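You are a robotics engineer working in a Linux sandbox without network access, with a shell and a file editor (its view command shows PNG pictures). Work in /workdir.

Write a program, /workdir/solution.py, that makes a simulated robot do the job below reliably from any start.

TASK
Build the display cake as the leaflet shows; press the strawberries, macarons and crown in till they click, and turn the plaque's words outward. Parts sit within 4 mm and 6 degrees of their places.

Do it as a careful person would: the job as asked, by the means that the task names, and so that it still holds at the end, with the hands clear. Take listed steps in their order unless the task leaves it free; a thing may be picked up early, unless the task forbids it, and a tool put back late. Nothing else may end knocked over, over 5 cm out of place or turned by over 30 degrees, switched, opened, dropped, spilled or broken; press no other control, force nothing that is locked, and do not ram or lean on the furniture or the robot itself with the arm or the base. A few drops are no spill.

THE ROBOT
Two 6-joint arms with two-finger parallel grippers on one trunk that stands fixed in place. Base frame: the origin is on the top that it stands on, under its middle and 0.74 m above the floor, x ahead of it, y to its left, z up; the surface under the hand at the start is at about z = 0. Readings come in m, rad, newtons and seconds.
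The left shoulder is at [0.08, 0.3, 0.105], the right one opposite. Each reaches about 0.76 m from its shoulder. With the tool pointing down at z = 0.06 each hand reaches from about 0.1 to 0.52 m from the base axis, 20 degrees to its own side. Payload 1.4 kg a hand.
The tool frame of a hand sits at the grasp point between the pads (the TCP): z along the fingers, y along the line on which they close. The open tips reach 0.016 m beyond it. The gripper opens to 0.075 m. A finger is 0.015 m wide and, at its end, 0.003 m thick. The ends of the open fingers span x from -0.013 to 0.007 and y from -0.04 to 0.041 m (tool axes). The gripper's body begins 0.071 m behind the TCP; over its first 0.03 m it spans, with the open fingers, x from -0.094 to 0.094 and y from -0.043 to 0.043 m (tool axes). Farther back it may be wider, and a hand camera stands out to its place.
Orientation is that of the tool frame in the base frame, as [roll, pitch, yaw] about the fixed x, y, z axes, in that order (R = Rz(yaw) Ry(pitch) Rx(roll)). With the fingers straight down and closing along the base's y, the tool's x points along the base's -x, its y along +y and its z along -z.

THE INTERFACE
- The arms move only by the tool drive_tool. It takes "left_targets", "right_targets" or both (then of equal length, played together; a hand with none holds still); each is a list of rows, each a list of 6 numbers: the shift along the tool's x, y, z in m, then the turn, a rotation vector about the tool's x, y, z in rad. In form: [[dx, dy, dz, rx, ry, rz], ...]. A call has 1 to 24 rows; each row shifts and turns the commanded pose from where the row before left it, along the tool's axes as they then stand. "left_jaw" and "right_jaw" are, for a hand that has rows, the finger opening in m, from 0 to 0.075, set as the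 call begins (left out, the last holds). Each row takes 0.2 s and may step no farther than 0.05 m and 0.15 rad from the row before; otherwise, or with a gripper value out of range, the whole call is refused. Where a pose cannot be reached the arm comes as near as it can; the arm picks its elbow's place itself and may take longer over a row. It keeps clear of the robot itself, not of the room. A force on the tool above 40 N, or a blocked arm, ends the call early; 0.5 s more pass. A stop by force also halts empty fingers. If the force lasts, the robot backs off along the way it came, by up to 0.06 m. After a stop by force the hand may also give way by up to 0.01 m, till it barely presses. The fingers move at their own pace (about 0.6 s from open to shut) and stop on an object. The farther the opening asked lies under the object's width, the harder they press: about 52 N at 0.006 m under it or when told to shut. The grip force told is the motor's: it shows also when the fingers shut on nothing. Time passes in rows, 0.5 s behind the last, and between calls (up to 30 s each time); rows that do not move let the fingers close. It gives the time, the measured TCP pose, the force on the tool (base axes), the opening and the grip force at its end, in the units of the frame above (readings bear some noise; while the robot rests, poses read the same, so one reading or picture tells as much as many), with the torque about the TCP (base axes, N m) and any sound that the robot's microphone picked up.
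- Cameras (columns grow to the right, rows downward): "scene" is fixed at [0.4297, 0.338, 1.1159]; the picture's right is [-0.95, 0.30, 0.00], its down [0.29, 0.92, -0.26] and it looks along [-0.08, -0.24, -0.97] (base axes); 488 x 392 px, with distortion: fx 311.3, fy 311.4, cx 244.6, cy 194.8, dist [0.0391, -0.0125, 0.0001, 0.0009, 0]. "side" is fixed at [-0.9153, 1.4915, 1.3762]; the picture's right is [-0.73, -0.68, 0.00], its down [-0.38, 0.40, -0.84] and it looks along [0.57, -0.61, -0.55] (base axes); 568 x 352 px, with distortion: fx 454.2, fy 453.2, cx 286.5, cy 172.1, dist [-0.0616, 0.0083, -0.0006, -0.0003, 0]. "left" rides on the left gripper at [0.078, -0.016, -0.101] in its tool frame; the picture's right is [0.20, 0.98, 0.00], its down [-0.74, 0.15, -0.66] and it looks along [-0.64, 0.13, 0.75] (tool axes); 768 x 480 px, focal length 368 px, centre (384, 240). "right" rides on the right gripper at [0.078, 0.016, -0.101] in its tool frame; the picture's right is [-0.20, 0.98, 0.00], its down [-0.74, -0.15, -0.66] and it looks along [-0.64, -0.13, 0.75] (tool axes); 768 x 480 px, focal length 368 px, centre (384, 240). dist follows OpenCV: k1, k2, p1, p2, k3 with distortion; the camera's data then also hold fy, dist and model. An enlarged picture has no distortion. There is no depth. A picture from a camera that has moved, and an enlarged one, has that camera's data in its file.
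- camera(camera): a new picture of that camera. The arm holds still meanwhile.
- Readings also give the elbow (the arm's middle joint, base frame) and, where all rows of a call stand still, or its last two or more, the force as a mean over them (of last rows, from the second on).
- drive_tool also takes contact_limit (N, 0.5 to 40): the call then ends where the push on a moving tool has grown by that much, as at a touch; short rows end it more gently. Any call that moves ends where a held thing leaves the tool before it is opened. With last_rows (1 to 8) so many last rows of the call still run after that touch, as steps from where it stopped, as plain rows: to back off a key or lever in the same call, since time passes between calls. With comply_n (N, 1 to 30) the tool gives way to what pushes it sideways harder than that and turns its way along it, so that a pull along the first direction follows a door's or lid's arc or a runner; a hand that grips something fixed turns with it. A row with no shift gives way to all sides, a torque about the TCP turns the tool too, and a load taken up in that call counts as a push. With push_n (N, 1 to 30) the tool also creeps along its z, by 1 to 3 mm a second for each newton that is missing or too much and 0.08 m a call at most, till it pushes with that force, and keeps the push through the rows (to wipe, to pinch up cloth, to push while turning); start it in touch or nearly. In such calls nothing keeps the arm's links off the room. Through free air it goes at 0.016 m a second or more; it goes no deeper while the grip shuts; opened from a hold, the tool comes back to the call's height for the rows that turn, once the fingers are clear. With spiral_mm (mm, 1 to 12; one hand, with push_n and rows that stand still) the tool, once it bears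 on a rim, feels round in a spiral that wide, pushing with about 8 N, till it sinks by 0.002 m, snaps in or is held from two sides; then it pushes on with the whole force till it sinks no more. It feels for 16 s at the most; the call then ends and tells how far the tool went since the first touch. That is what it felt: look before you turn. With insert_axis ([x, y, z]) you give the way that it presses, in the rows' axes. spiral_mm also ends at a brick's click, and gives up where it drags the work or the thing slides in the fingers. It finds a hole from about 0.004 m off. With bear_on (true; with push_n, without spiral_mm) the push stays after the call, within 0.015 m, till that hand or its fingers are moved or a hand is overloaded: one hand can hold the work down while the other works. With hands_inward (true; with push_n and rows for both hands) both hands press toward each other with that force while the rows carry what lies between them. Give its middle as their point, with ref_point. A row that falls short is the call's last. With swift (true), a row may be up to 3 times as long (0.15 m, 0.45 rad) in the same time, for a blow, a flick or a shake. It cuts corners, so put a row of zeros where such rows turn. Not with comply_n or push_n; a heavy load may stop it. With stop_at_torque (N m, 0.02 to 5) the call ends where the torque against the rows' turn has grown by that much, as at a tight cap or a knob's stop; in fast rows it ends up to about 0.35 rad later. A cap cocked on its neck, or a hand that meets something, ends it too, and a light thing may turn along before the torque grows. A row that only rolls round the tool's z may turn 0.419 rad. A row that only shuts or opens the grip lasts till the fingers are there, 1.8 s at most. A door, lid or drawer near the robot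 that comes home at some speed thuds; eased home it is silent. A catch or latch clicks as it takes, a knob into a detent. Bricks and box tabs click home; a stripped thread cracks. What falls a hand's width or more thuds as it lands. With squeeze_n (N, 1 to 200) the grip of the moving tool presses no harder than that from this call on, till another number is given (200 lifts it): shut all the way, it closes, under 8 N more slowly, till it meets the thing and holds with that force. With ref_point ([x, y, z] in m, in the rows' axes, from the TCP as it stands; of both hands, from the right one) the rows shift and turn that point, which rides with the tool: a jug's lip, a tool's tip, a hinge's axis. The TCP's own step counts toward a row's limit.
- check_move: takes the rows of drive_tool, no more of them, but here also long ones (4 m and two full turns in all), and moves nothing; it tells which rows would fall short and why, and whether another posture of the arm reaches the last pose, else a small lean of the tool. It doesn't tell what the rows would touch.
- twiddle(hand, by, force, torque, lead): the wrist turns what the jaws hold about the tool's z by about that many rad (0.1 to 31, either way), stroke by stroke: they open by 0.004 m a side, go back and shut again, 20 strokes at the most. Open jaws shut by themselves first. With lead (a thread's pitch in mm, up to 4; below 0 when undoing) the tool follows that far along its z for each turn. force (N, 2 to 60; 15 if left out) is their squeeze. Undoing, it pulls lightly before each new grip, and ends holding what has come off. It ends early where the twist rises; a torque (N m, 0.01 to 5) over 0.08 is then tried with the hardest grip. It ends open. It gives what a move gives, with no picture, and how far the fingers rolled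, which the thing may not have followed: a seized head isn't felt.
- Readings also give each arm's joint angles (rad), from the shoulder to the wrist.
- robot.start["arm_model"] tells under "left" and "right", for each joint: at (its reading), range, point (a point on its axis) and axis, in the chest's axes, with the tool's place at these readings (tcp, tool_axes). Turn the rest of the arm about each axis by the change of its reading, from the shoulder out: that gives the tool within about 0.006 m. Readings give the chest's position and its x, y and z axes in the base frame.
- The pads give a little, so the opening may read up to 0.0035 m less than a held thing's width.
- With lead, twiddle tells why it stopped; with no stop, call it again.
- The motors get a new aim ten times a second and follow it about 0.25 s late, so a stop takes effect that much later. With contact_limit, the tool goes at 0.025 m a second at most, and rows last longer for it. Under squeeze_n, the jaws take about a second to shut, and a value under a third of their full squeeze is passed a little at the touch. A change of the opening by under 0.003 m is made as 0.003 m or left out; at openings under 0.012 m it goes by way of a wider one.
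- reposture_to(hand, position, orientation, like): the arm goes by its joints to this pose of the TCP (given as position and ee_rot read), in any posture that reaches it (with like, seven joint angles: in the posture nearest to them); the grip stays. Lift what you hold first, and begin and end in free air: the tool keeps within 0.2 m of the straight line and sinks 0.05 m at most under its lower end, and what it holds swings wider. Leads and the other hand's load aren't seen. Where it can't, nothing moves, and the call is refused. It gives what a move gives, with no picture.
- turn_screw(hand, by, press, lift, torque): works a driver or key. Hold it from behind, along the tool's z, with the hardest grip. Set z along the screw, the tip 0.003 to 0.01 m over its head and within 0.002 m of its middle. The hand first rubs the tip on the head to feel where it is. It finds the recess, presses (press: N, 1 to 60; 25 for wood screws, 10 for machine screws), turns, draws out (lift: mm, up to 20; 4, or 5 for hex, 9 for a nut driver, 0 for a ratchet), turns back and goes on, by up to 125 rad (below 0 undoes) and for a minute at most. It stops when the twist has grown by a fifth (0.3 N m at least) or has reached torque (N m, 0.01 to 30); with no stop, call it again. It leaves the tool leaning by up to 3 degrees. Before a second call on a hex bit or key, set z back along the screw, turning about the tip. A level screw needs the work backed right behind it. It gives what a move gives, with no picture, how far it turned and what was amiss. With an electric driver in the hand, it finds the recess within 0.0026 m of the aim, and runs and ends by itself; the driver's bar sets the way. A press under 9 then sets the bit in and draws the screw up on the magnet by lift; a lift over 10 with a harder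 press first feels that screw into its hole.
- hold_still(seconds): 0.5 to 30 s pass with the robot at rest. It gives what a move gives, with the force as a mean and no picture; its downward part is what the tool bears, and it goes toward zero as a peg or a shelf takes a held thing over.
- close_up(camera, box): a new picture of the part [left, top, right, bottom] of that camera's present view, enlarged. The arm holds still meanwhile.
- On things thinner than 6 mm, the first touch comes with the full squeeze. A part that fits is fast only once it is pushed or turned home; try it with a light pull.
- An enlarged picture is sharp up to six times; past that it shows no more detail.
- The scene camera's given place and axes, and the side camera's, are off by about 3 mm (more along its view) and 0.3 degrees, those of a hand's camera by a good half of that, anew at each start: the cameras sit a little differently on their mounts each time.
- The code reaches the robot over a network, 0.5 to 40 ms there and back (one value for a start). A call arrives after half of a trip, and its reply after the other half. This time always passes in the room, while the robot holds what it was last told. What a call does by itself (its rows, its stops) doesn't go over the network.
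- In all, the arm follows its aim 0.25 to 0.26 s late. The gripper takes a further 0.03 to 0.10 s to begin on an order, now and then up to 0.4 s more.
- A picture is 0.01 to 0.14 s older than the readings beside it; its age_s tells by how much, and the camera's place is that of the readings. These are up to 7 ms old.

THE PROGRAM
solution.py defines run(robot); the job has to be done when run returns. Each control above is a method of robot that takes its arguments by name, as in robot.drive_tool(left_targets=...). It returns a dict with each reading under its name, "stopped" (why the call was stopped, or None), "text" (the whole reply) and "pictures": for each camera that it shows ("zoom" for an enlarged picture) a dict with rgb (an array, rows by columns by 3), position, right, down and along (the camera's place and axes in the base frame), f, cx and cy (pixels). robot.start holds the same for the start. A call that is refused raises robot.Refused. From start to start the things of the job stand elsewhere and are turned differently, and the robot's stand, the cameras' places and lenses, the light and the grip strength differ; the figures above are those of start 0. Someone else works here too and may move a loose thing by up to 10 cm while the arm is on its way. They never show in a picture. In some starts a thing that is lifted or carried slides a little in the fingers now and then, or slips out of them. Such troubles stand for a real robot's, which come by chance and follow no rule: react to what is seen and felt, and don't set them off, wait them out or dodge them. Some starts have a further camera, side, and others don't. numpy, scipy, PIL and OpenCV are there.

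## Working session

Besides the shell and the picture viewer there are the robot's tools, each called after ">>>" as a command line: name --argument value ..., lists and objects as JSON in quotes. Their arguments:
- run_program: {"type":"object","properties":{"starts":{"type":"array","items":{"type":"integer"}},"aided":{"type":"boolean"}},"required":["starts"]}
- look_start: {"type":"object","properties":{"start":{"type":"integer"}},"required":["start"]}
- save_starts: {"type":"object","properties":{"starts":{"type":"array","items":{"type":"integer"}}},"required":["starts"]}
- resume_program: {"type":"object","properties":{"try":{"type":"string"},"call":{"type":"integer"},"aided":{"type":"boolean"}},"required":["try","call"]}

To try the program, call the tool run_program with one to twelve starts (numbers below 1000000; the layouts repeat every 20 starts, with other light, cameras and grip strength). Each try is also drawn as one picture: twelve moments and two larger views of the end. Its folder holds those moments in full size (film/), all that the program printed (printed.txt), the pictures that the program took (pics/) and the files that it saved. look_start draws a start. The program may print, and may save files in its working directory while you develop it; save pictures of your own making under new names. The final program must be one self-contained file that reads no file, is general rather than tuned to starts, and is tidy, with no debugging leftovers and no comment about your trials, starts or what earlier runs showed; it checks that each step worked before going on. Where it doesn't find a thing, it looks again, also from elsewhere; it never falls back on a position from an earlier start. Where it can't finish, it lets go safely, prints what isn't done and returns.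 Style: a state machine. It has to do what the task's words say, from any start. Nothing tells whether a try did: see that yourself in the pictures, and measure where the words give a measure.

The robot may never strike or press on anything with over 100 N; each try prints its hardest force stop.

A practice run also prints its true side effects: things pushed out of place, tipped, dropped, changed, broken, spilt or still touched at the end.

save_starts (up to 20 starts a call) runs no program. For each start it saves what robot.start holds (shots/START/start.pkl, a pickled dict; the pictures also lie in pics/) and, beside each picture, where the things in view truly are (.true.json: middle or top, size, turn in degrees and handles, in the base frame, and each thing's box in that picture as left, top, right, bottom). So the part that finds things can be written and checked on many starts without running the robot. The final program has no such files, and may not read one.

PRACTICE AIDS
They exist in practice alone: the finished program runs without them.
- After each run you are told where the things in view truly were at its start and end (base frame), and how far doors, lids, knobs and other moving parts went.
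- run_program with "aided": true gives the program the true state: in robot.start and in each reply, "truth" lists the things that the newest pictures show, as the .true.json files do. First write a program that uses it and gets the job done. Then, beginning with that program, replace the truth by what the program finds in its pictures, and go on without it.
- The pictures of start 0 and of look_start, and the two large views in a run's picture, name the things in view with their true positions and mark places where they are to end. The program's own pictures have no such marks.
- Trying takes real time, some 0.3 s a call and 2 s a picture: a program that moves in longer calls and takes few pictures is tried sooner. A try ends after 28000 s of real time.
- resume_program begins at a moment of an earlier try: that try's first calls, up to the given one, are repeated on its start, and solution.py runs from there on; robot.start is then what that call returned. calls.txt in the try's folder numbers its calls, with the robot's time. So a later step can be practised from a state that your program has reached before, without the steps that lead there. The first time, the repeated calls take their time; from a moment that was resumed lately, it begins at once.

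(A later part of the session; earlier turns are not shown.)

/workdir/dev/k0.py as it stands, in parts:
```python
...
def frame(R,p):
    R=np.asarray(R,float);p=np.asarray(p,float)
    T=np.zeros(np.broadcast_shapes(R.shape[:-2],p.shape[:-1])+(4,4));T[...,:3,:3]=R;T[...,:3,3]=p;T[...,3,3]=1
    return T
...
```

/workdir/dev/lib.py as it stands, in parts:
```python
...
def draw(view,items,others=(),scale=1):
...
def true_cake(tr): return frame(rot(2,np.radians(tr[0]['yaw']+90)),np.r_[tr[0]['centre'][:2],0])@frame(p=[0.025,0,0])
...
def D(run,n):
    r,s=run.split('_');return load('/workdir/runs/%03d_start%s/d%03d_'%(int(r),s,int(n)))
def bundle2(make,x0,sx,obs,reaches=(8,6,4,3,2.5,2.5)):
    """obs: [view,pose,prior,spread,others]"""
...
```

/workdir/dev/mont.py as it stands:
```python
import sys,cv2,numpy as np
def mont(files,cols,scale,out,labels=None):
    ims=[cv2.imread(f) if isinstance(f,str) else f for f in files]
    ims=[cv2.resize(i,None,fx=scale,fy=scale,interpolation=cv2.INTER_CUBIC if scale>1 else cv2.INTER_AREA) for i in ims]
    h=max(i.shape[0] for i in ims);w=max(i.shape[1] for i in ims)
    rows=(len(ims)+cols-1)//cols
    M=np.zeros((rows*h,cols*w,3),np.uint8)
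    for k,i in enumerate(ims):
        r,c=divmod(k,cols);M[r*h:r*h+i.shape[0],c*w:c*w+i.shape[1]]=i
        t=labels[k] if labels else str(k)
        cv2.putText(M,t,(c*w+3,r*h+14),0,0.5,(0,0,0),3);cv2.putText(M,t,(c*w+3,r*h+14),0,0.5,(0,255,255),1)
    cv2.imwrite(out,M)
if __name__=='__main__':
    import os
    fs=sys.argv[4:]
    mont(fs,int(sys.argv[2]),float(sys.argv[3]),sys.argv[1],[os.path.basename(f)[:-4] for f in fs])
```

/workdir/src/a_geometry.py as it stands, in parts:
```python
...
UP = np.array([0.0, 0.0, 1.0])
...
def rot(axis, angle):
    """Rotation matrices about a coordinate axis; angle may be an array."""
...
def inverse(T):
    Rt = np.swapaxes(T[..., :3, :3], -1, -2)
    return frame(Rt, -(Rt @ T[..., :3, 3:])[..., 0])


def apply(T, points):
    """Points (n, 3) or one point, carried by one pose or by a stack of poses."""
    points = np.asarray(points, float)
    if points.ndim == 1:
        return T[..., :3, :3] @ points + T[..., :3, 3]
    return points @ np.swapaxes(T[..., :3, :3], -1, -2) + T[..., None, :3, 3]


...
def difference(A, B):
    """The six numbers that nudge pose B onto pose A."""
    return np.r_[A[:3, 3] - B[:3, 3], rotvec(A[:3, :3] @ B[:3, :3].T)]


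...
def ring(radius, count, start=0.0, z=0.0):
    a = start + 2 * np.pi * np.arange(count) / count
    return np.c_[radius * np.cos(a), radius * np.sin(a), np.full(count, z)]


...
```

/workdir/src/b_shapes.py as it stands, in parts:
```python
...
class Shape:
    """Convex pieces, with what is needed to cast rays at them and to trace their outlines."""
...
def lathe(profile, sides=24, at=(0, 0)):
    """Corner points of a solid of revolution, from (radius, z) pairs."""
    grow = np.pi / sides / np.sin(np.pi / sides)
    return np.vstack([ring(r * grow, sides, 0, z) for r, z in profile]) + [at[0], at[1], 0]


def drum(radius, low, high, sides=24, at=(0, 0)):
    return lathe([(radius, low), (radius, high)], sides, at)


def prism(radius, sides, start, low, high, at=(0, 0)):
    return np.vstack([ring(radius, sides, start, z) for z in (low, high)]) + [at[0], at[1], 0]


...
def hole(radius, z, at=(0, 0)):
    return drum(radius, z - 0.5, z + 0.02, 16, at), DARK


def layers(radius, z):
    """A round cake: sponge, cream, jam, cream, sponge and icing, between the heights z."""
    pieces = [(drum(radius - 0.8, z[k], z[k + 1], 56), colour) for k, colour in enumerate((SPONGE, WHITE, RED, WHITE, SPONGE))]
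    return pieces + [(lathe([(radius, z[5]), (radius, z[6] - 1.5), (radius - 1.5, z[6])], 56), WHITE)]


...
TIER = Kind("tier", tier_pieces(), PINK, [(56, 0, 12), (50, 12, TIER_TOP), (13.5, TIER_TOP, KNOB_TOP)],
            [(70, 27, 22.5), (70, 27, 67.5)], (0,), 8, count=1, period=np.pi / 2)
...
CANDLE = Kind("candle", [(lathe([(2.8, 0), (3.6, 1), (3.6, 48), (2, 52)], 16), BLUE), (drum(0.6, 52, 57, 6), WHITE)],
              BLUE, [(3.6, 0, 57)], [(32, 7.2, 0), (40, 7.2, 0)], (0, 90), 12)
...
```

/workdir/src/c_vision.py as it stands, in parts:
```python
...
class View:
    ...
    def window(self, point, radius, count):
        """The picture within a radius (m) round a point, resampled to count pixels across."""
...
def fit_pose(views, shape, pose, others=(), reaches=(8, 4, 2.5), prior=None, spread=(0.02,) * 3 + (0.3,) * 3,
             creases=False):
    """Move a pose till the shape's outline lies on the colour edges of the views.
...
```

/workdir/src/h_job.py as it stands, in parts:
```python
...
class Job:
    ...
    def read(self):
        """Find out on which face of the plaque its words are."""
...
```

View /workdir/view/a.png

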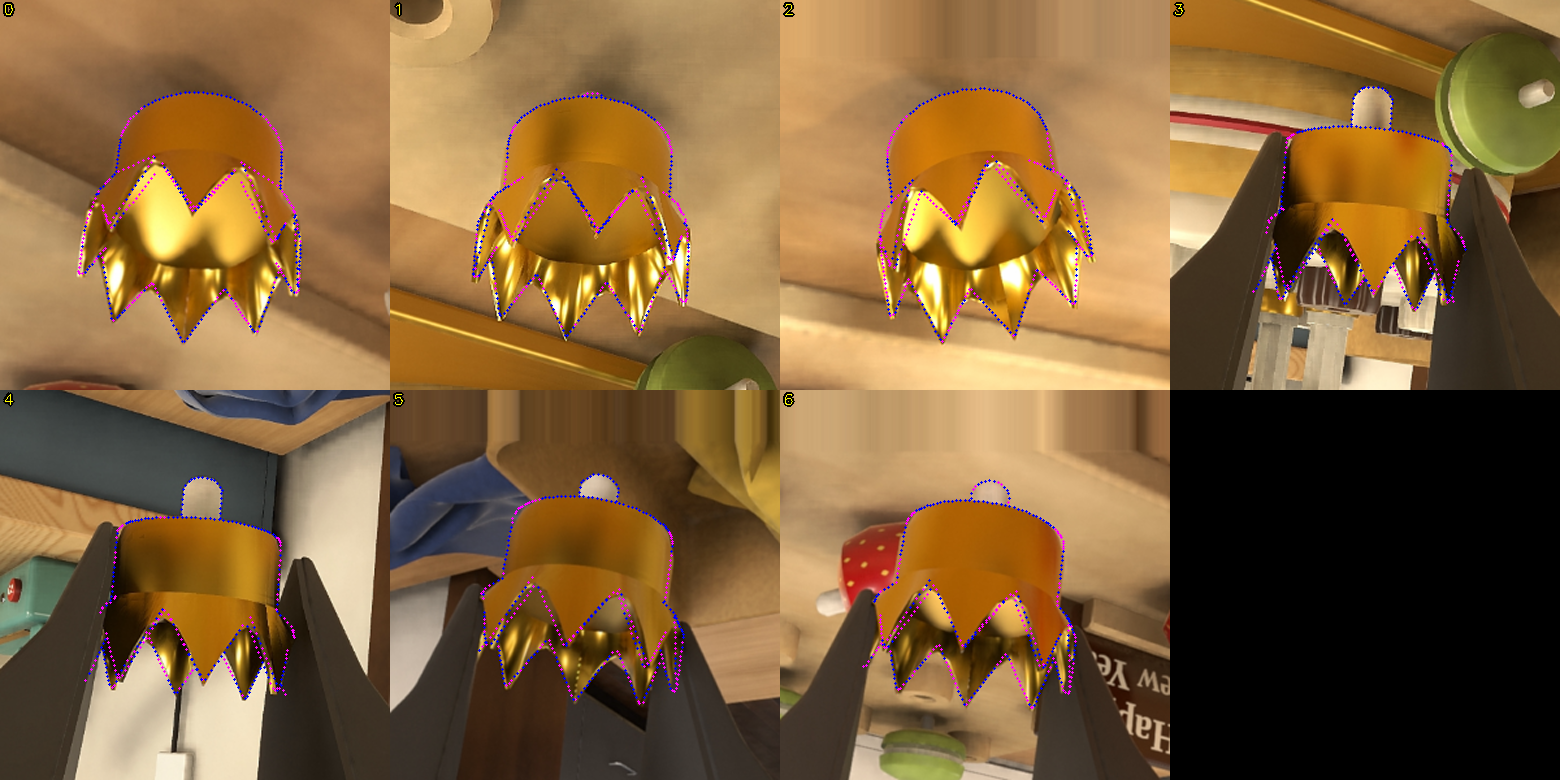

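```bash
cd /workdir && cat >> dev/lib.py <<'E'
def true_poses(d,kind,run):
    """upright true poses (program's frame) of a kind in a dump"""
    d1=D(run,1);ck=[t for t in d1['truth'] if 'display' in t['name']][0];C=d1['bodies'][0][1]@inverse(true_cake([ck]))
    return [(C@frame(rot(2,np.radians(t['yaw'])),np.array(t['centre'])-UP*((kind.low+kind.high)/2+0.0005)),t['tilt']) for t in d['truth'] if kind.name in t['name']]
E
cat > dev/t35.py <<'E'
exec(open('dev/lib.py').read())
def make(x):
    r,z1,r2,z2,rw,rb,hb=x
    return [(lathe([(r-0.8,0),(r,1),(r,z1),(r2,z2)],16),BLUE),(drum(rw,z2,57,6),WHITE),(drum(rb,0,hb,24),PLYWOOD)]
x0=np.array([4,48,2,52,.6,10,14.]);sh=Shape(make(x0));obs=[]
for run,n in (('13_0',51),('13_0',52),('13_0',69),('13_11',42),('13_11',55),('13_11',71),('13_11',84)):
    d=D(run,n);P=min([P for P,t in true_poses(d,CANDLE,run)],key=lambda P:np.linalg.norm((P-d['pose'])[:3,3]))
    v=d['view'].window(apply(P,sh.centre),0.04,360);sp=(0.002,0.002,0.0003,0.01,0.01,0.5)
    f=fit_pose([v],sh,P,(),(14,10,8,5,4,3),None,sp,True);obs.append([v,f.pose,P,sp,()])
for n in range(2): x0,S=bundle2(make,x0,[1,2,1,2,.5,2,3],obs)
ims=[draw(o[0],[(S,o[1])]) for o in obs[::2]]
for o,(run,n) in zip(obs,(('13_0',51),('13_0',52),('13_0',69),('13_11',42),('13_11',55),('13_11',71),('13_11',84))): print((1000*difference(o[1],o[2])).round(1),(1000*apply(inverse(D(run,1)['station']),o[1][:3,3])).round(1))
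def make(x):
    rb,top,rk,rp,zp,R,a=x
    pieces=[(drum(56,9,12,48),GOLD)]+layers(rb,(12,23,26.5,28.5,32,43,top))
    pieces+=[(prism(rk,4,s+a,top,81),WHITE) for s in (0,np.pi/4)]+[hole(3.2,81)]
    return pieces+[(drum(rp,top,zp,12,at),PINK) for at in ring(R,4,np.pi/4)]
x0=np.array([50,52,14.4,8.2,66,36,0.]);sh=Shape(make(x0));obs=[];C=(('13_0',29),('13_0',33),('13_0',37),('13_11',27),('13_11',31),('13_15',27),('13_15',35),('13_15',39))
for run,n in C:
    d=D(run,n);P=true_poses(d,TIER,run)[0][0];v=d['view'];sp=(0.002,0.002,0.0005,0.005,0.005,0.05)
    f=fit_pose([v],sh,P,(),(14,10,8,5,4,3),None,sp,True);obs.append([v,f.pose,P,sp,()])
for n in range(2): x0,S=bundle2(make,x0,[1,2,1,1,2,1,.1],obs)
ims+=[draw(o[0].window(apply(o[1],[0,0,.06]),.06,360),[(S,o[1])]) for o in obs]
for o in obs: print((1000*difference(o[1],o[2])).round(1))
mont(ims,4,1,'view/a.png')
E
python3 dev/t35.py
```

```text
[ 4.19 48.41  2.15 51.58  0.63 10.09 12.74] [0.65 0.69 0.6  0.57 0.54 0.57 0.56] sd [0.02 0.13 0.05 0.1  0.04 0.02 0.18]
[ 4.2  48.44  2.16 51.64  0.63 10.04 11.89] [0.65 0.65 0.6  0.56 0.55 0.59 0.57] sd [0.02 0.13 0.05 0.1  0.04 0.02 0.16]
[2.7 0.6 0.1 2.1 1.1 0.6] [-137.5 -389.5   10.1]
[   1.3   -0.7    0.    -0.9   -0.2 -179.4] [-138.8 -390.9   10. ]
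[   1.1    1.1    0.    -1.9   -0.7 -141. ] [ -74.5 -367.4   10. ]
[   4.1    2.2    0.2   -5.9    3.5 -474.5] [-133.2 -394.8   10.2]
[   4.     1.9    0.2   -5.9    5.5 -151.2] [ -93.5 -347.8   10.2]
[   2.3    0.7    0.2   -7.6    4.8 -465.5] [ -39.6 -394.6   10.2]
[   3.8    1.1    0.2   -8.2    5.3 -429.4] [   0.8 -347.    10.2]
[50.4  52.44 13.78  8.13 64.65 36.19 -0.  ] [0.59 0.63 0.64 0.58 0.57 0.63 0.61 0.59] sd [0.1  0.08 0.04 0.03 0.06 0.08 0.  ]
[50.38 52.49 13.76  8.14 64.57 36.18 -0.  ] [0.56 0.59 0.69 0.57 0.58 0.67 0.61 0.69] sd [0.1  0.08 0.04 0.03 0.06 0.08 0.  ]
[-0.6 -1.3  0.6 -1.   1.  -1.6]
[-0.6 -1.1  0.1 -1.5  1.1  2. ]
[-0.5  0.2  0.   0.3  1.3 -9.3]
[-3.9 -0.6  0.1 -3.5  2.7  6.1]
[-0.1  0.6 -0.2 -2.6 -0.2 -2.4]
[ 1.5 -1.8  0.5 -1.2  0.7 13.3]
[ 1.2 -1.4  0.4 -1.4  0.9  6.7]
[ 1.1  0.4 -0.2  1.3 -1.9  8.3]
```

View /workdir/view/a.png

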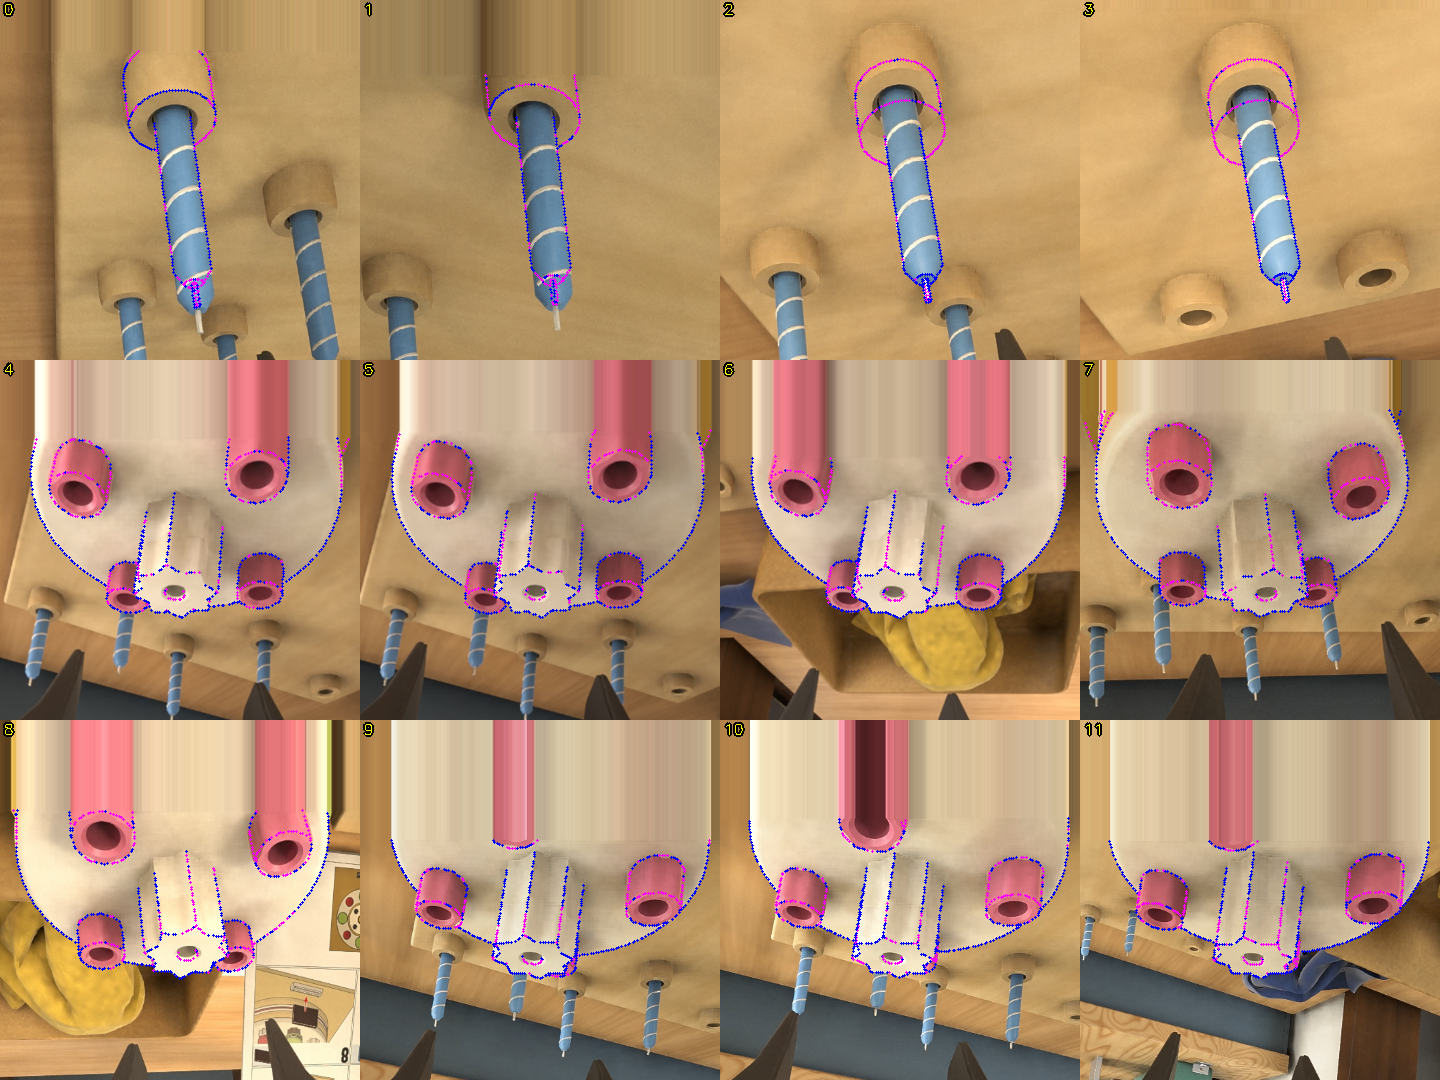

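```bash
cd /workdir && wc -l src/*.py && cat src/a_geometry.py src/b_shapes.py
```

```text
   219 src/a_geometry.py
   217 src/b_shapes.py
   465 src/c_vision.py
   255 src/d_world.py
   301 src/e_arms.py
   370 src/f_planning.py
   278 src/g_looking.py
   359 src/h_job.py
  2464 total
import enum
import functools
import itertools

import cv2
import numpy as np
from scipy import ndimage
from scipy.optimize import least_squares
from scipy.sparse.csgraph import dijkstra
from scipy.spatial import ConvexHull
from scipy.spatial.distance import cdist
from scipy.spatial.transform import Rotation

# ---------------------------------------------------------------- geometry

UP = np.array([0.0, 0.0, 1.0])
HANDS = ("left", "right")
SIDE = {"left": 1.0, "right": -1.0}
OTHER = {"left": "right", "right": "left"}


def rot(axis, angle):
    """Rotation matrices about a coordinate axis; angle may be an array."""
    angle = np.asarray(angle, float)
    i, j = (axis + 1) % 3, (axis + 2) % 3
    R = np.zeros(angle.shape + (3, 3))
    R[..., axis, axis] = 1
    R[..., i, i] = R[..., j, j] = np.cos(angle)
    R[..., j, i] = np.sin(angle)
    R[..., i, j] = -np.sin(angle)
    return R


def frame(R=np.eye(3), p=np.zeros(3)):
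    R, p = np.asarray(R, float), np.asarray(p, float)
    T = np.zeros(np.broadcast_shapes(R.shape[:-2], p.shape[:-1]) + (4, 4))
    T[..., :3, :3], T[..., :3, 3], T[..., 3, 3] = R, p, 1
    return T


def inverse(T):
    Rt = np.swapaxes(T[..., :3, :3], -1, -2)
    return frame(Rt, -(Rt @ T[..., :3, 3:])[..., 0])


def apply(T, points):
    """Points (n, 3) or one point, carried by one pose or by a stack of poses."""
    points = np.asarray(points, float)
    if points.ndim == 1:
        return T[..., :3, :3] @ points + T[..., :3, 3]
    return points @ np.swapaxes(T[..., :3, :3], -1, -2) + T[..., None, :3, 3]


def shifted(T, step):
    """Poses moved by a step given in base axes."""
    T = T.copy()
    T[..., :3, 3] += step
    return T


def unit(v):
    v = np.asarray(v, float)
    return v / np.maximum(np.linalg.norm(v, axis=-1, keepdims=True), 1e-12)


def turn(rotvec):
    return Rotation.from_rotvec(np.array(rotvec, float)).as_matrix()


def rotvec(R):
    return Rotation.from_matrix(R).as_rotvec()


def angle_between(a, b):
    return np.arccos(np.clip(np.sum(unit(a) * unit(b), axis=-1), -1, 1))


def swing(a, b):
    """The smallest rotation that takes direction a to direction b."""
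    axis = np.cross(a, b)
    if np.linalg.norm(axis) < 1e-9:
        axis = np.cross(a, [0.6, 0.8, 0.01])
    return turn(unit(axis) * angle_between(a, b))


def axis_frame(position, axis):
    return frame(swing(UP, axis), position)


def nudged(T, x):
    """A pose shifted by x[:3] and turned about its own origin by x[3:], both in outer axes."""
    return frame(turn(x[3:6]) @ T[:3, :3], T[:3, 3] + x[:3])


def difference(A, B):
    """The six numbers that nudge pose B onto pose A."""
    return np.r_[A[:3, 3] - B[:3, 3], rotvec(A[:3, :3] @ B[:3, :3].T)]


def yaw_of(T):
    return np.arctan2(T[1, 0], T[0, 0])


def ring(radius, count, start=0.0, z=0.0):
    a = start + 2 * np.pi * np.arange(count) / count
    return np.c_[radius * np.cos(a), radius * np.sin(a), np.full(count, z)]


def around(point, radius):
    return point + radius * unit(list(itertools.product((-1, 0, 1), repeat=3)))


# ---------------------------------------------------------------- kinematics
# Joint vectors are (yaw, shoulder, elbow, wrist pitch, wrist yaw, roll), alike for both arms.

UPPER_ARM, FOREARM, WRIST_LINK = 0.264, np.array([0.245, 0.0, 0.06]), 0.074
WRIST_IN_TOOL = np.array([-0.044, 0.0, -0.1663])
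TOOL_AT_ZERO = np.array([[0.0, 0, 1], [0, 1, 0], [-1, 0, 0]])
JOINT_LOW = np.array([-2.2, -1.535, 0.035, -1.535, -1.535, -2.059])
JOINT_HIGH = np.array([2.2, 2.059, 3.054, 1.535, 1.535, 2.059])


def arm_base(hand):
    return np.array([0.06, 0.3 * SIDE[hand], 0.105])


def link_frames(hand, q):
    """Frames of the upper arm, the forearm, the wrist link and the tool."""
    q = np.asarray(q, float)
    yaw = rot(2, q[..., 0])
    upper = frame(yaw @ rot(1, q[..., 1]), arm_base(hand) + yaw @ [0.02, 0, 0])
    fore = frame(yaw @ rot(1, q[..., 1] + q[..., 2] - np.pi / 2), apply(upper, [0, 0, UPPER_ARM]))
    wrist = frame(fore[..., :3, :3] @ rot(1, q[..., 3]), apply(fore, FOREARM))
    R = wrist[..., :3, :3] @ rot(2, q[..., 4]) @ rot(0, q[..., 5]) @ TOOL_AT_ZERO
    return upper, fore, wrist, frame(R, apply(wrist, [WRIST_LINK, 0, 0]) - R @ WRIST_IN_TOOL)


def forward(hand, q):
    return link_frames(hand, q)[3]


def joints_for(hand, T):
    """Joint vectors for tool poses; NaN where the pose is out of reach."""
    R = T[..., :3, :3]
    w = T[..., :3, 3] + R @ WRIST_IN_TOOL - arm_base(hand)
    yaw = np.arctan2(w[..., 1], w[..., 0])
    M = rot(2, -yaw) @ R @ TOOL_AT_ZERO.T
    pitch = np.arctan2(-M[..., 2, 0], M[..., 0, 0])
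    r = np.hypot(w[..., 0], w[..., 1]) - 0.02 - WRIST_LINK * np.cos(pitch)
    z = w[..., 2] + WRIST_LINK * np.sin(pitch)
    chord = np.linalg.norm(FOREARM)
    c = (r * r + z * z - UPPER_ARM ** 2 - chord ** 2) / (2 * UPPER_ARM * chord)
    bend = np.arccos(np.where(np.abs(c) < 1, c, np.nan))
    shoulder = np.arctan2(r, z) - np.arctan2(chord * np.sin(bend), UPPER_ARM + chord * np.cos(bend))
    elbow = bend + np.arctan2(FOREARM[2], FOREARM[0])
    return np.stack([yaw, shoulder, elbow, pitch - shoulder - elbow + np.pi / 2,
                     np.arcsin(np.clip(M[..., 1, 0], -1, 1)), np.arctan2(-M[..., 1, 2], M[..., 1, 1])], -1)


def joint_room(q):
    """The least distance (rad) from a joint's end, a stretched elbow or the wrist's singularity."""
    room = np.minimum(q - JOINT_LOW, JOINT_HIGH - q)
    room[..., 2] = np.minimum(room[..., 2], q[..., 2] - 0.5)
    room[..., 4] -= 0.2
    return np.nan_to_num(room.min(-1), nan=-1.0)


def read_joints(reply, hand):
    j, s = reply[hand + "_joint angles"], SIDE[hand]
    return np.array([-s * j[0], j[1], j[3], j[4], s * (j[5] - np.pi / 2), -s * j[6]])


def read_tool(reply, hand):
    return frame(Rotation.from_euler("xyz", reply[hand + "_ee_rot"]).as_matrix(), reply[hand + "_position"])


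# ---------------------------------------------------------------- the robot's shape, as spheres

# Along the finger: z, least x, most x, thickness.
FINGER_OUTLINE = np.array([[15.5, -5, 7, 3], [0, -17, 7, 5], [-10, -25, 7, 7], [-20, -34, 7, 11], [-30, -44, 7, 15],
                           [-40, -56, 7, 20], [-50, -76, 8, 25], [-56, -95, 8, 28], [-71, -95, 8, 28]]) / 1000


def finger_spheres():
    """Spheres (x, y, z, radius) filling one finger whose pad is the plane y = 0."""
    spheres = []
    for z in np.array([14, 11, 7.5, 3.5, -1, -6, -12, -19, -27, -36, -46, -60]) / 1000:
        low, high, thick = (np.interp(-z, -FINGER_OUTLINE[:, 0], FINGER_OUTLINE[:, k]) for k in (1, 2, 3))
        r = thick / 2
        count = int(np.clip(np.ceil((high - low - thick) / max(1.3 * thick, 0.005)) + 1, 3, 5))
        spheres += [(x, r, z, r * 1.1) for x in np.linspace(low + r, high - r, count)]
    return np.array(spheres)


FINGER = finger_spheres()
PALM = np.array([(x, y, -0.078, 0.016) for x in (-0.081, -0.056, -0.031, -0.005) for y in (-0.03, 0, 0.03)]
                + [(-0.044, 0, z, 0.033) for z in (-0.103, -0.135, -0.166)] + [(-0.078, 0, -0.098, 0.02)])


def hand_spheres(hand, opening):
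    y = -0.016 * SIDE[hand]
    stalk = [(x, y * (x + 0.044) / 0.129, -0.122 + 0.11 * x, 0.009) for x in (-0.005, 0.012, 0.029, 0.046, 0.063)]
    finger = FINGER + [0, opening / 2, 0, 0]
    return np.vstack([finger, finger * [1, -1, 1, 1], PALM, stalk, [(0.085, 1.1 * y, -0.11, 0.019)]])


LINK_SPHERES = (np.array([(0, 0, z, r) for z, r in ((0.09, 0.04), (0.15, 0.04), (0.21, 0.045), (0.264, 0.052))]),
                np.array([(x, 0, 0.06, r) for x, r in ((0.02, 0.048), (0.08, 0.04), (0.135, 0.036), (0.19, 0.036),
                                                      (0.245, 0.042))]),
                np.array([(0.03, 0, 0.035, 0.035), (0.074, 0, 0.05, 0.042)]))


def arm_spheres(hand, q, opening, load=None):
    """Centres (..., n, 3) and radii of the hand, its load and, last, the links."""
    frames = link_frames(hand, q)
    carried = hand_spheres(hand, opening) if load is None else np.vstack([hand_spheres(hand, opening), load])
    groups = [(frames[3], carried)] + list(zip(frames, LINK_SPHERES))
    return (np.concatenate([apply(T, s[:, :3]) for T, s in groups], -2),
            np.concatenate([s[:, 3] for _, s in groups]))


# ---------------------------------------------------------------- shapes of the things
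# A shape is a list of convex pieces, each of one colour. Dimensions are in millimetres here.

COLOURS = WHITE, RED, GREEN, BLUE, PINK, BROWN, GOLD, SPONGE, PLYWOOD, TABLE, DARK, UNKNOWN = range(12)


class Shape:
    """Convex pieces, with what is needed to cast rays at them and to trace their outlines."""

    def __init__(self, pieces, spacing=0.0015):
        self.pieces, edges = [], []
        for index, (points, colour) in enumerate(pieces):
            points = np.asarray(points, float) / 1000
            hull = ConvexHull(points)
            planes = hull.equations[np.unique(hull.equations.round(6), axis=0, return_index=True)[1]]
            centre = points.mean(0)
            self.pieces.append((points, planes, centre, np.linalg.norm(points - centre, axis=1).max(), colour))
            face, corner = np.nonzero(hull.neighbors > np.arange(len(hull.simplices))[:, None])
            n1, n2 = hull.equations[face, :3], hull.equations[hull.neighbors[face, corner], :3]
            a, b = (points[hull.simplices[face, (corner + k) % 3]] for k in (1, 2))
            for i in np.nonzero(np.sum(n1 * n2, 1) < 1 - 1e-7)[0]:
                count = int(np.ceil(np.linalg.norm(b[i] - a[i]) / spacing))
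                step = (b[i] - a[i]) / count
                edges += [np.r_[a[i] + (k + 0.5) * step, step, n1[i], n2[i], index] for k in range(count)]
        edges = np.array(edges)
        self.edge_at, self.edge_step, self.edge_n1, self.edge_n2 = (edges[:, k:k + 3] for k in (0, 3, 6, 9))
        self.edge_piece = edges[:, 12].astype(int)
        self.edge_sharp = np.sum(self.edge_n1 * self.edge_n2, 1) < 0.68
        self.colours = np.array([piece[4] for piece in self.pieces])
        self.piece_centres = np.array([piece[2] for piece in self.pieces])
        self.points = np.vstack([piece[0] for piece in self.pieces])
        self.centre = (self.points.min(0) + self.points.max(0)) / 2
        self.radius = np.linalg.norm(self.points - self.centre, axis=1).max()

    def cast(self, origin, directions):
        """For unit rays in the shape's frame: the distance to the first piece met, and its index."""
        nearest, which = np.full(len(directions), np.inf), np.full(len(directions), -1)
        for index, (_, planes, centre, radius, _) in enumerate(self.pieces):
            offset = centre - origin
            rays = np.nonzero((directions @ offset) ** 2 > offset @ offset - radius ** 2)[0]
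            if not len(rays):
                continue
            slope = directions[rays] @ planes[:, :3].T
            t = -(planes[:, :3] @ origin + planes[:, 3]) / np.where(np.abs(slope) < 1e-9, 1e-9, slope)
            enter, leave = np.where(slope < 0, t, -np.inf).max(1), np.where(slope >= 0, t, np.inf).min(1)
            hit = (enter < leave) & (enter > 0) & (enter < nearest[rays])
            nearest[rays[hit]], which[rays[hit]] = enter[hit], index
        return nearest, which


def lathe(profile, sides=24, at=(0, 0)):
    """Corner points of a solid of revolution, from (radius, z) pairs."""
    grow = np.pi / sides / np.sin(np.pi / sides)
    return np.vstack([ring(r * grow, sides, 0, z) for r, z in profile]) + [at[0], at[1], 0]


def drum(radius, low, high, sides=24, at=(0, 0)):
    return lathe([(radius, low), (radius, high)], sides, at)


def prism(radius, sides, start, low, high, at=(0, 0)):
    return np.vstack([ring(radius, sides, start, z) for z in (low, high)]) + [at[0], at[1], 0]


def block(x, y, z):
    return np.array([(a, b, c) for a in x for b in y for c in z], float)


def rosette(radius, low, high, colour, at=(0, 0)):
    return [(prism(radius, 4, start, low, high, at), colour) for start in (0, np.pi / 4)]


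def hole(radius, z, at=(0, 0)):
    return drum(radius, z - 0.5, z + 0.02, 16, at), DARK


def layers(radius, z):
    """A round cake: sponge, cream, jam, cream, sponge and icing, between the heights z."""
    pieces = [(drum(radius - 0.8, z[k], z[k + 1], 56), colour) for k, colour in enumerate((SPONGE, WHITE, RED, WHITE, SPONGE))]
    return pieces + [(lathe([(radius, z[5]), (radius, z[6] - 1.5), (radius - 1.5, z[6])], 56), WHITE)]


CAKE_TOP, ROSETTE_TOP, SOCKET_TOP, HOLDER_TOP, HOLDER_X = 66.0, 78.0, 76.0, 17.0, -142.2
CHOCOLATE_ROSETTES, CREAM_ROSETTES, GOLD_SOCKETS = ring(77, 4), ring(77, 4, np.pi / 4), ring(36, 4, np.pi / 4)


def cake_shape():
    """The cake's frame stands on the table under its middle, with x pointing away from the plaque's holder."""
    pieces = [(block((-160, 110), (-120, 120), (0, 8)), GOLD),
              (block((HOLDER_X - 8, HOLDER_X + 8), (-32.8, 32.8), (8, HOLDER_TOP)), WHITE)]
    pieces += layers(100, (8, 24.5, 30, 32, 37.5, 54.5, CAKE_TOP))
    for at in CHOCOLATE_ROSETTES:
        pieces += rosette(14.2, CAKE_TOP, ROSETTE_TOP, BROWN, at)
    for at in CREAM_ROSETTES:
        pieces += rosette(14.2, CAKE_TOP, ROSETTE_TOP, WHITE, at)
    for at in GOLD_SOCKETS:
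        pieces.append((drum(10.5, CAKE_TOP, SOCKET_TOP, 24, at), GOLD))
    return Shape(pieces, 0.003)


CAKE = cake_shape()


BOARD_TOP, BOSS_TOP = 10.0, 20.0
SMALL_BOSSES = [(70, 390), (70, 325), (70, 261), (70, 197), (-10, 387), (-10, 324), (-10, 261), (-10, 199), (-106, 222)]
PILLAR_BOSSES = [(80, -197), (80, -260), (80, -322), (80, -385)]
CANDLE_BOSSES = [(-140, -395.5), (-100, -348.5), (-45, -395.5), (-5, -348.5)]
PLAQUE_RACK = (-105, 340)


def station_shape():
    """The table with its two parts boards. The frame lies between the boards, with x towards the leaflet."""
    pieces = [(block((-330, 333), (-525, 525), (-20, 0)), TABLE)]
    pieces += [(block((-166, 114), (160 * s, 420 * s), (0, BOARD_TOP)), PLYWOOD) for s in (1, -1)]
    for places, bore in ((SMALL_BOSSES, 3.5), (PILLAR_BOSSES, 5.5)):
        for at in places:
            pieces += [(drum(11, BOARD_TOP, BOSS_TOP, 16, at), PLYWOOD), hole(bore, BOSS_TOP, at)]
    x, y = PLAQUE_RACK
    pieces += [(block((x + 3.5 * s, x + 7.5 * s), (y - 20, y + 20), (BOARD_TOP, BOSS_TOP)), PLYWOOD) for s in (1, -1)]
    pieces.append((np.vstack([block((x, x + 3), (100, 520), (z,)) for x, z in ((134, 1), (287, 271))]), WHITE))
    return Shape(pieces, 0.004)


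STATION = station_shape()

TIER_TOP, KNOB_TOP, PINK_TOP, PINK_ROSETTES = 52.0, 81.0, 66.0, ring(36, 4, np.pi / 4)


def tier_pieces():
    pieces = [(drum(8, 0, 9, 12, at), GOLD) for at in GOLD_SOCKETS] + [(drum(56, 9, 12, 48), GOLD)]
    pieces += layers(50, (12, 23, 26.5, 28.5, 32, 43, TIER_TOP))
    pieces += rosette(14.4, TIER_TOP, KNOB_TOP, WHITE) + [hole(3.2, KNOB_TOP)]
    return pieces + [(drum(8.2, TIER_TOP, PINK_TOP, 12, at), PINK) for at in PINK_ROSETTES]


def peg(radius, length):
    return lathe([(0.65 * radius, -length), (radius, 0.4 * radius - length), (radius, 0)], 16), WHITE


def pillar_pieces():
    lower = [peg(5, 8), (drum(9, 0, 4), WHITE)]
    return lower + [(drum(7.4, 4, 51, 16), WHITE)] + [(p * [1, 1, -1] + [0, 0, 55], c) for p, c in lower]


def macaron_pieces():
    shell = lathe([(12.3, 0), (18, 3), (19, 8)], 32)
    return [peg(3, 9), (shell, GREEN), (drum(17, 8, 13, 32), WHITE), (shell * [1, 1, -1] + [0, 0, 21], GREEN)]


def crown_pieces():
    corners = ((16, 0, 22.8), (16, 0, 17), (14.3, -1, 12.8), (14.3, 1, 12.8), (12.8, -1, 10), (12.8, 1, 10), (12.8, 0, 10))
    spike = np.vstack([ring(r - wall, 1, side * np.pi / 8, z) for wall in (0, 0.8) for r, side, z in corners])
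    return [peg(3, 9), (drum(12.8, 0, 10), GOLD)] + [(spike @ R, GOLD) for R in rot(2, np.arange(8) * np.pi / 4)]


class Kind:
    """A sort of part. Its frame has z along its axis and the origin on the face that it is seated on.

    drums: (radius, low, high) of the cylinders that enclose it.
    grips: (z, width, turn about its axis in degrees) of the ways in which the fingers may pinch it.
    rests: the tilts, in degrees, at which it can lie or stand by itself.
    entry: how deep it goes into its seat. period: the turn that leaves it fitting its seat, 0 for any.
    spins: the turns about its axis, in degrees, that tell apart how a part that fits in any turn can look.
    """

    def __init__(self, name, pieces, colour, drums, grips, rests, entry, count=4, period=0.0, spins=(0,), reversible=False,
                 clicks=False):
        self.name, self.shape, self.colour, self.count = name, Shape(pieces), colour, count
        self.drums, self.rests, self.entry = np.array(drums) / 1000, np.radians(rests), entry / 1000
        self.grips = np.array(grips) * [0.001, 0.001, np.pi / 180]
        self.period, self.spins, self.reversible, self.clicks = period, frame(rot(2, np.radians(spins))), reversible, clicks
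        self.low, self.high = self.shape.points[:, 2].min(), self.shape.points[:, 2].max()


STRAWBERRY = Kind("strawberry", [peg(3, 9), (lathe([(9, 0), (13.5, 3), (15, 10), (13.8, 18), (9.7, 27.6), (4, 34)], 32), RED)],
                  RED, [(3, -9, 0), (15, 0, 18), (13, 18, 26), (9, 26, 34)], [(10, 30, 0)], (0, 90, 106), 9, clicks=True)
MACARON = Kind("macaron", macaron_pieces(), GREEN, [(3, -9, 0), (19, 0, 21)], [(10.5, 38, 0)], (0, 38, 90, 157, 180), 9,
               clicks=True)
PILLAR = Kind("pillar", pillar_pieces(), WHITE, [(5, -8, 63), (7.5, 0, 55), (9, 0, 4), (9, 51, 55)],
              [(24, 15, 0), (32, 15, 0), (53, 18, 0)], (0, 88), 8, reversible=True)
TIER = Kind("tier", tier_pieces(), PINK, [(56, 0, 12), (50, 12, TIER_TOP), (13.5, TIER_TOP, KNOB_TOP)],
            [(70, 27, 22.5), (70, 27, 67.5)], (0,), 8, count=1, period=np.pi / 2)
CROWN = Kind("crown", crown_pieces(), GOLD, [(3, -9, 0), (13, 0, 11), (15.5, 11, 23)], [(14, 31, 0)], (0, 48, 87, 180), 9,
             count=1, spins=(0, 15, 30), clicks=True)
CANDLE = Kind("candle", [(lathe([(2.8, 0), (3.6, 1), (3.6, 48), (2, 52)], 16), BLUE), (drum(0.6, 52, 57, 6), WHITE)],
              BLUE, [(3.6, 0, 57)], [(32, 7.2, 0), (40, 7.2, 0)], (0, 90), 12)
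PLAQUE = Kind("plaque", [(block((-3, 3), (-28, 28), (0, 40)), BROWN)], BROWN, [(28, 0, 40)],
              [(28, 6, 90), (28, 6, 270), (28, 56, 0), (28, 56, 180)], (0, 90), 9, count=1, period=np.pi)
KINDS = (STRAWBERRY, MACARON, PILLAR, TIER, CROWN, CANDLE, PLAQUE)

# The seats in the cake's frame, in the order of the leaflet's steps. The plaque's words are on its -x face.
TIER_FOOT = SOCKET_TOP + 55
SEATS = ([(STRAWBERRY, x, y, ROSETTE_TOP) for x, y, _ in CREAM_ROSETTES]
         + [(MACARON, x, y, ROSETTE_TOP) for x, y, _ in CHOCOLATE_ROSETTES]
         + [(PILLAR, x, y, SOCKET_TOP) for x, y, _ in GOLD_SOCKETS]
         + [(TIER, 0, 0, TIER_FOOT), (CROWN, 0, 0, TIER_FOOT + KNOB_TOP)]
         + [(CANDLE, x, y, TIER_FOOT + PINK_TOP - 12) for x, y, _ in PINK_ROSETTES]
         + [(PLAQUE, HOLDER_X, 0, 8)])


def finger_shape():
    pieces = []
    for rows in (FINGER_OUTLINE[:4], FINGER_OUTLINE[3:6], FINGER_OUTLINE[5:7], FINGER_OUTLINE[6:]):
        pieces.append((np.vstack([block((low, high), (0, thick), (z,)) for z, low, high, thick in rows * 1000]), DARK))
    return pieces


FINGER_SHAPES = (Shape(finger_shape(), 0.003), Shape([(p * [1, -1, 1], c) for p, c in finger_shape()], 0.003))
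PALM_SHAPE = Shape([(block((-95, 9), (-66, 66), (-90, -64)), DARK), (drum(30, -200, -90, 12, (-44, 0)), DARK)], 0.02)


def hand_bodies(tool, opening):
    """The hand as (shape, pose) pairs."""
    return [(shape, tool @ frame(p=[0, sign * (opening / 2 + 0.0015), 0])) for shape, sign in zip(FINGER_SHAPES, (1, -1))] + [
        (PALM_SHAPE, tool)]
```

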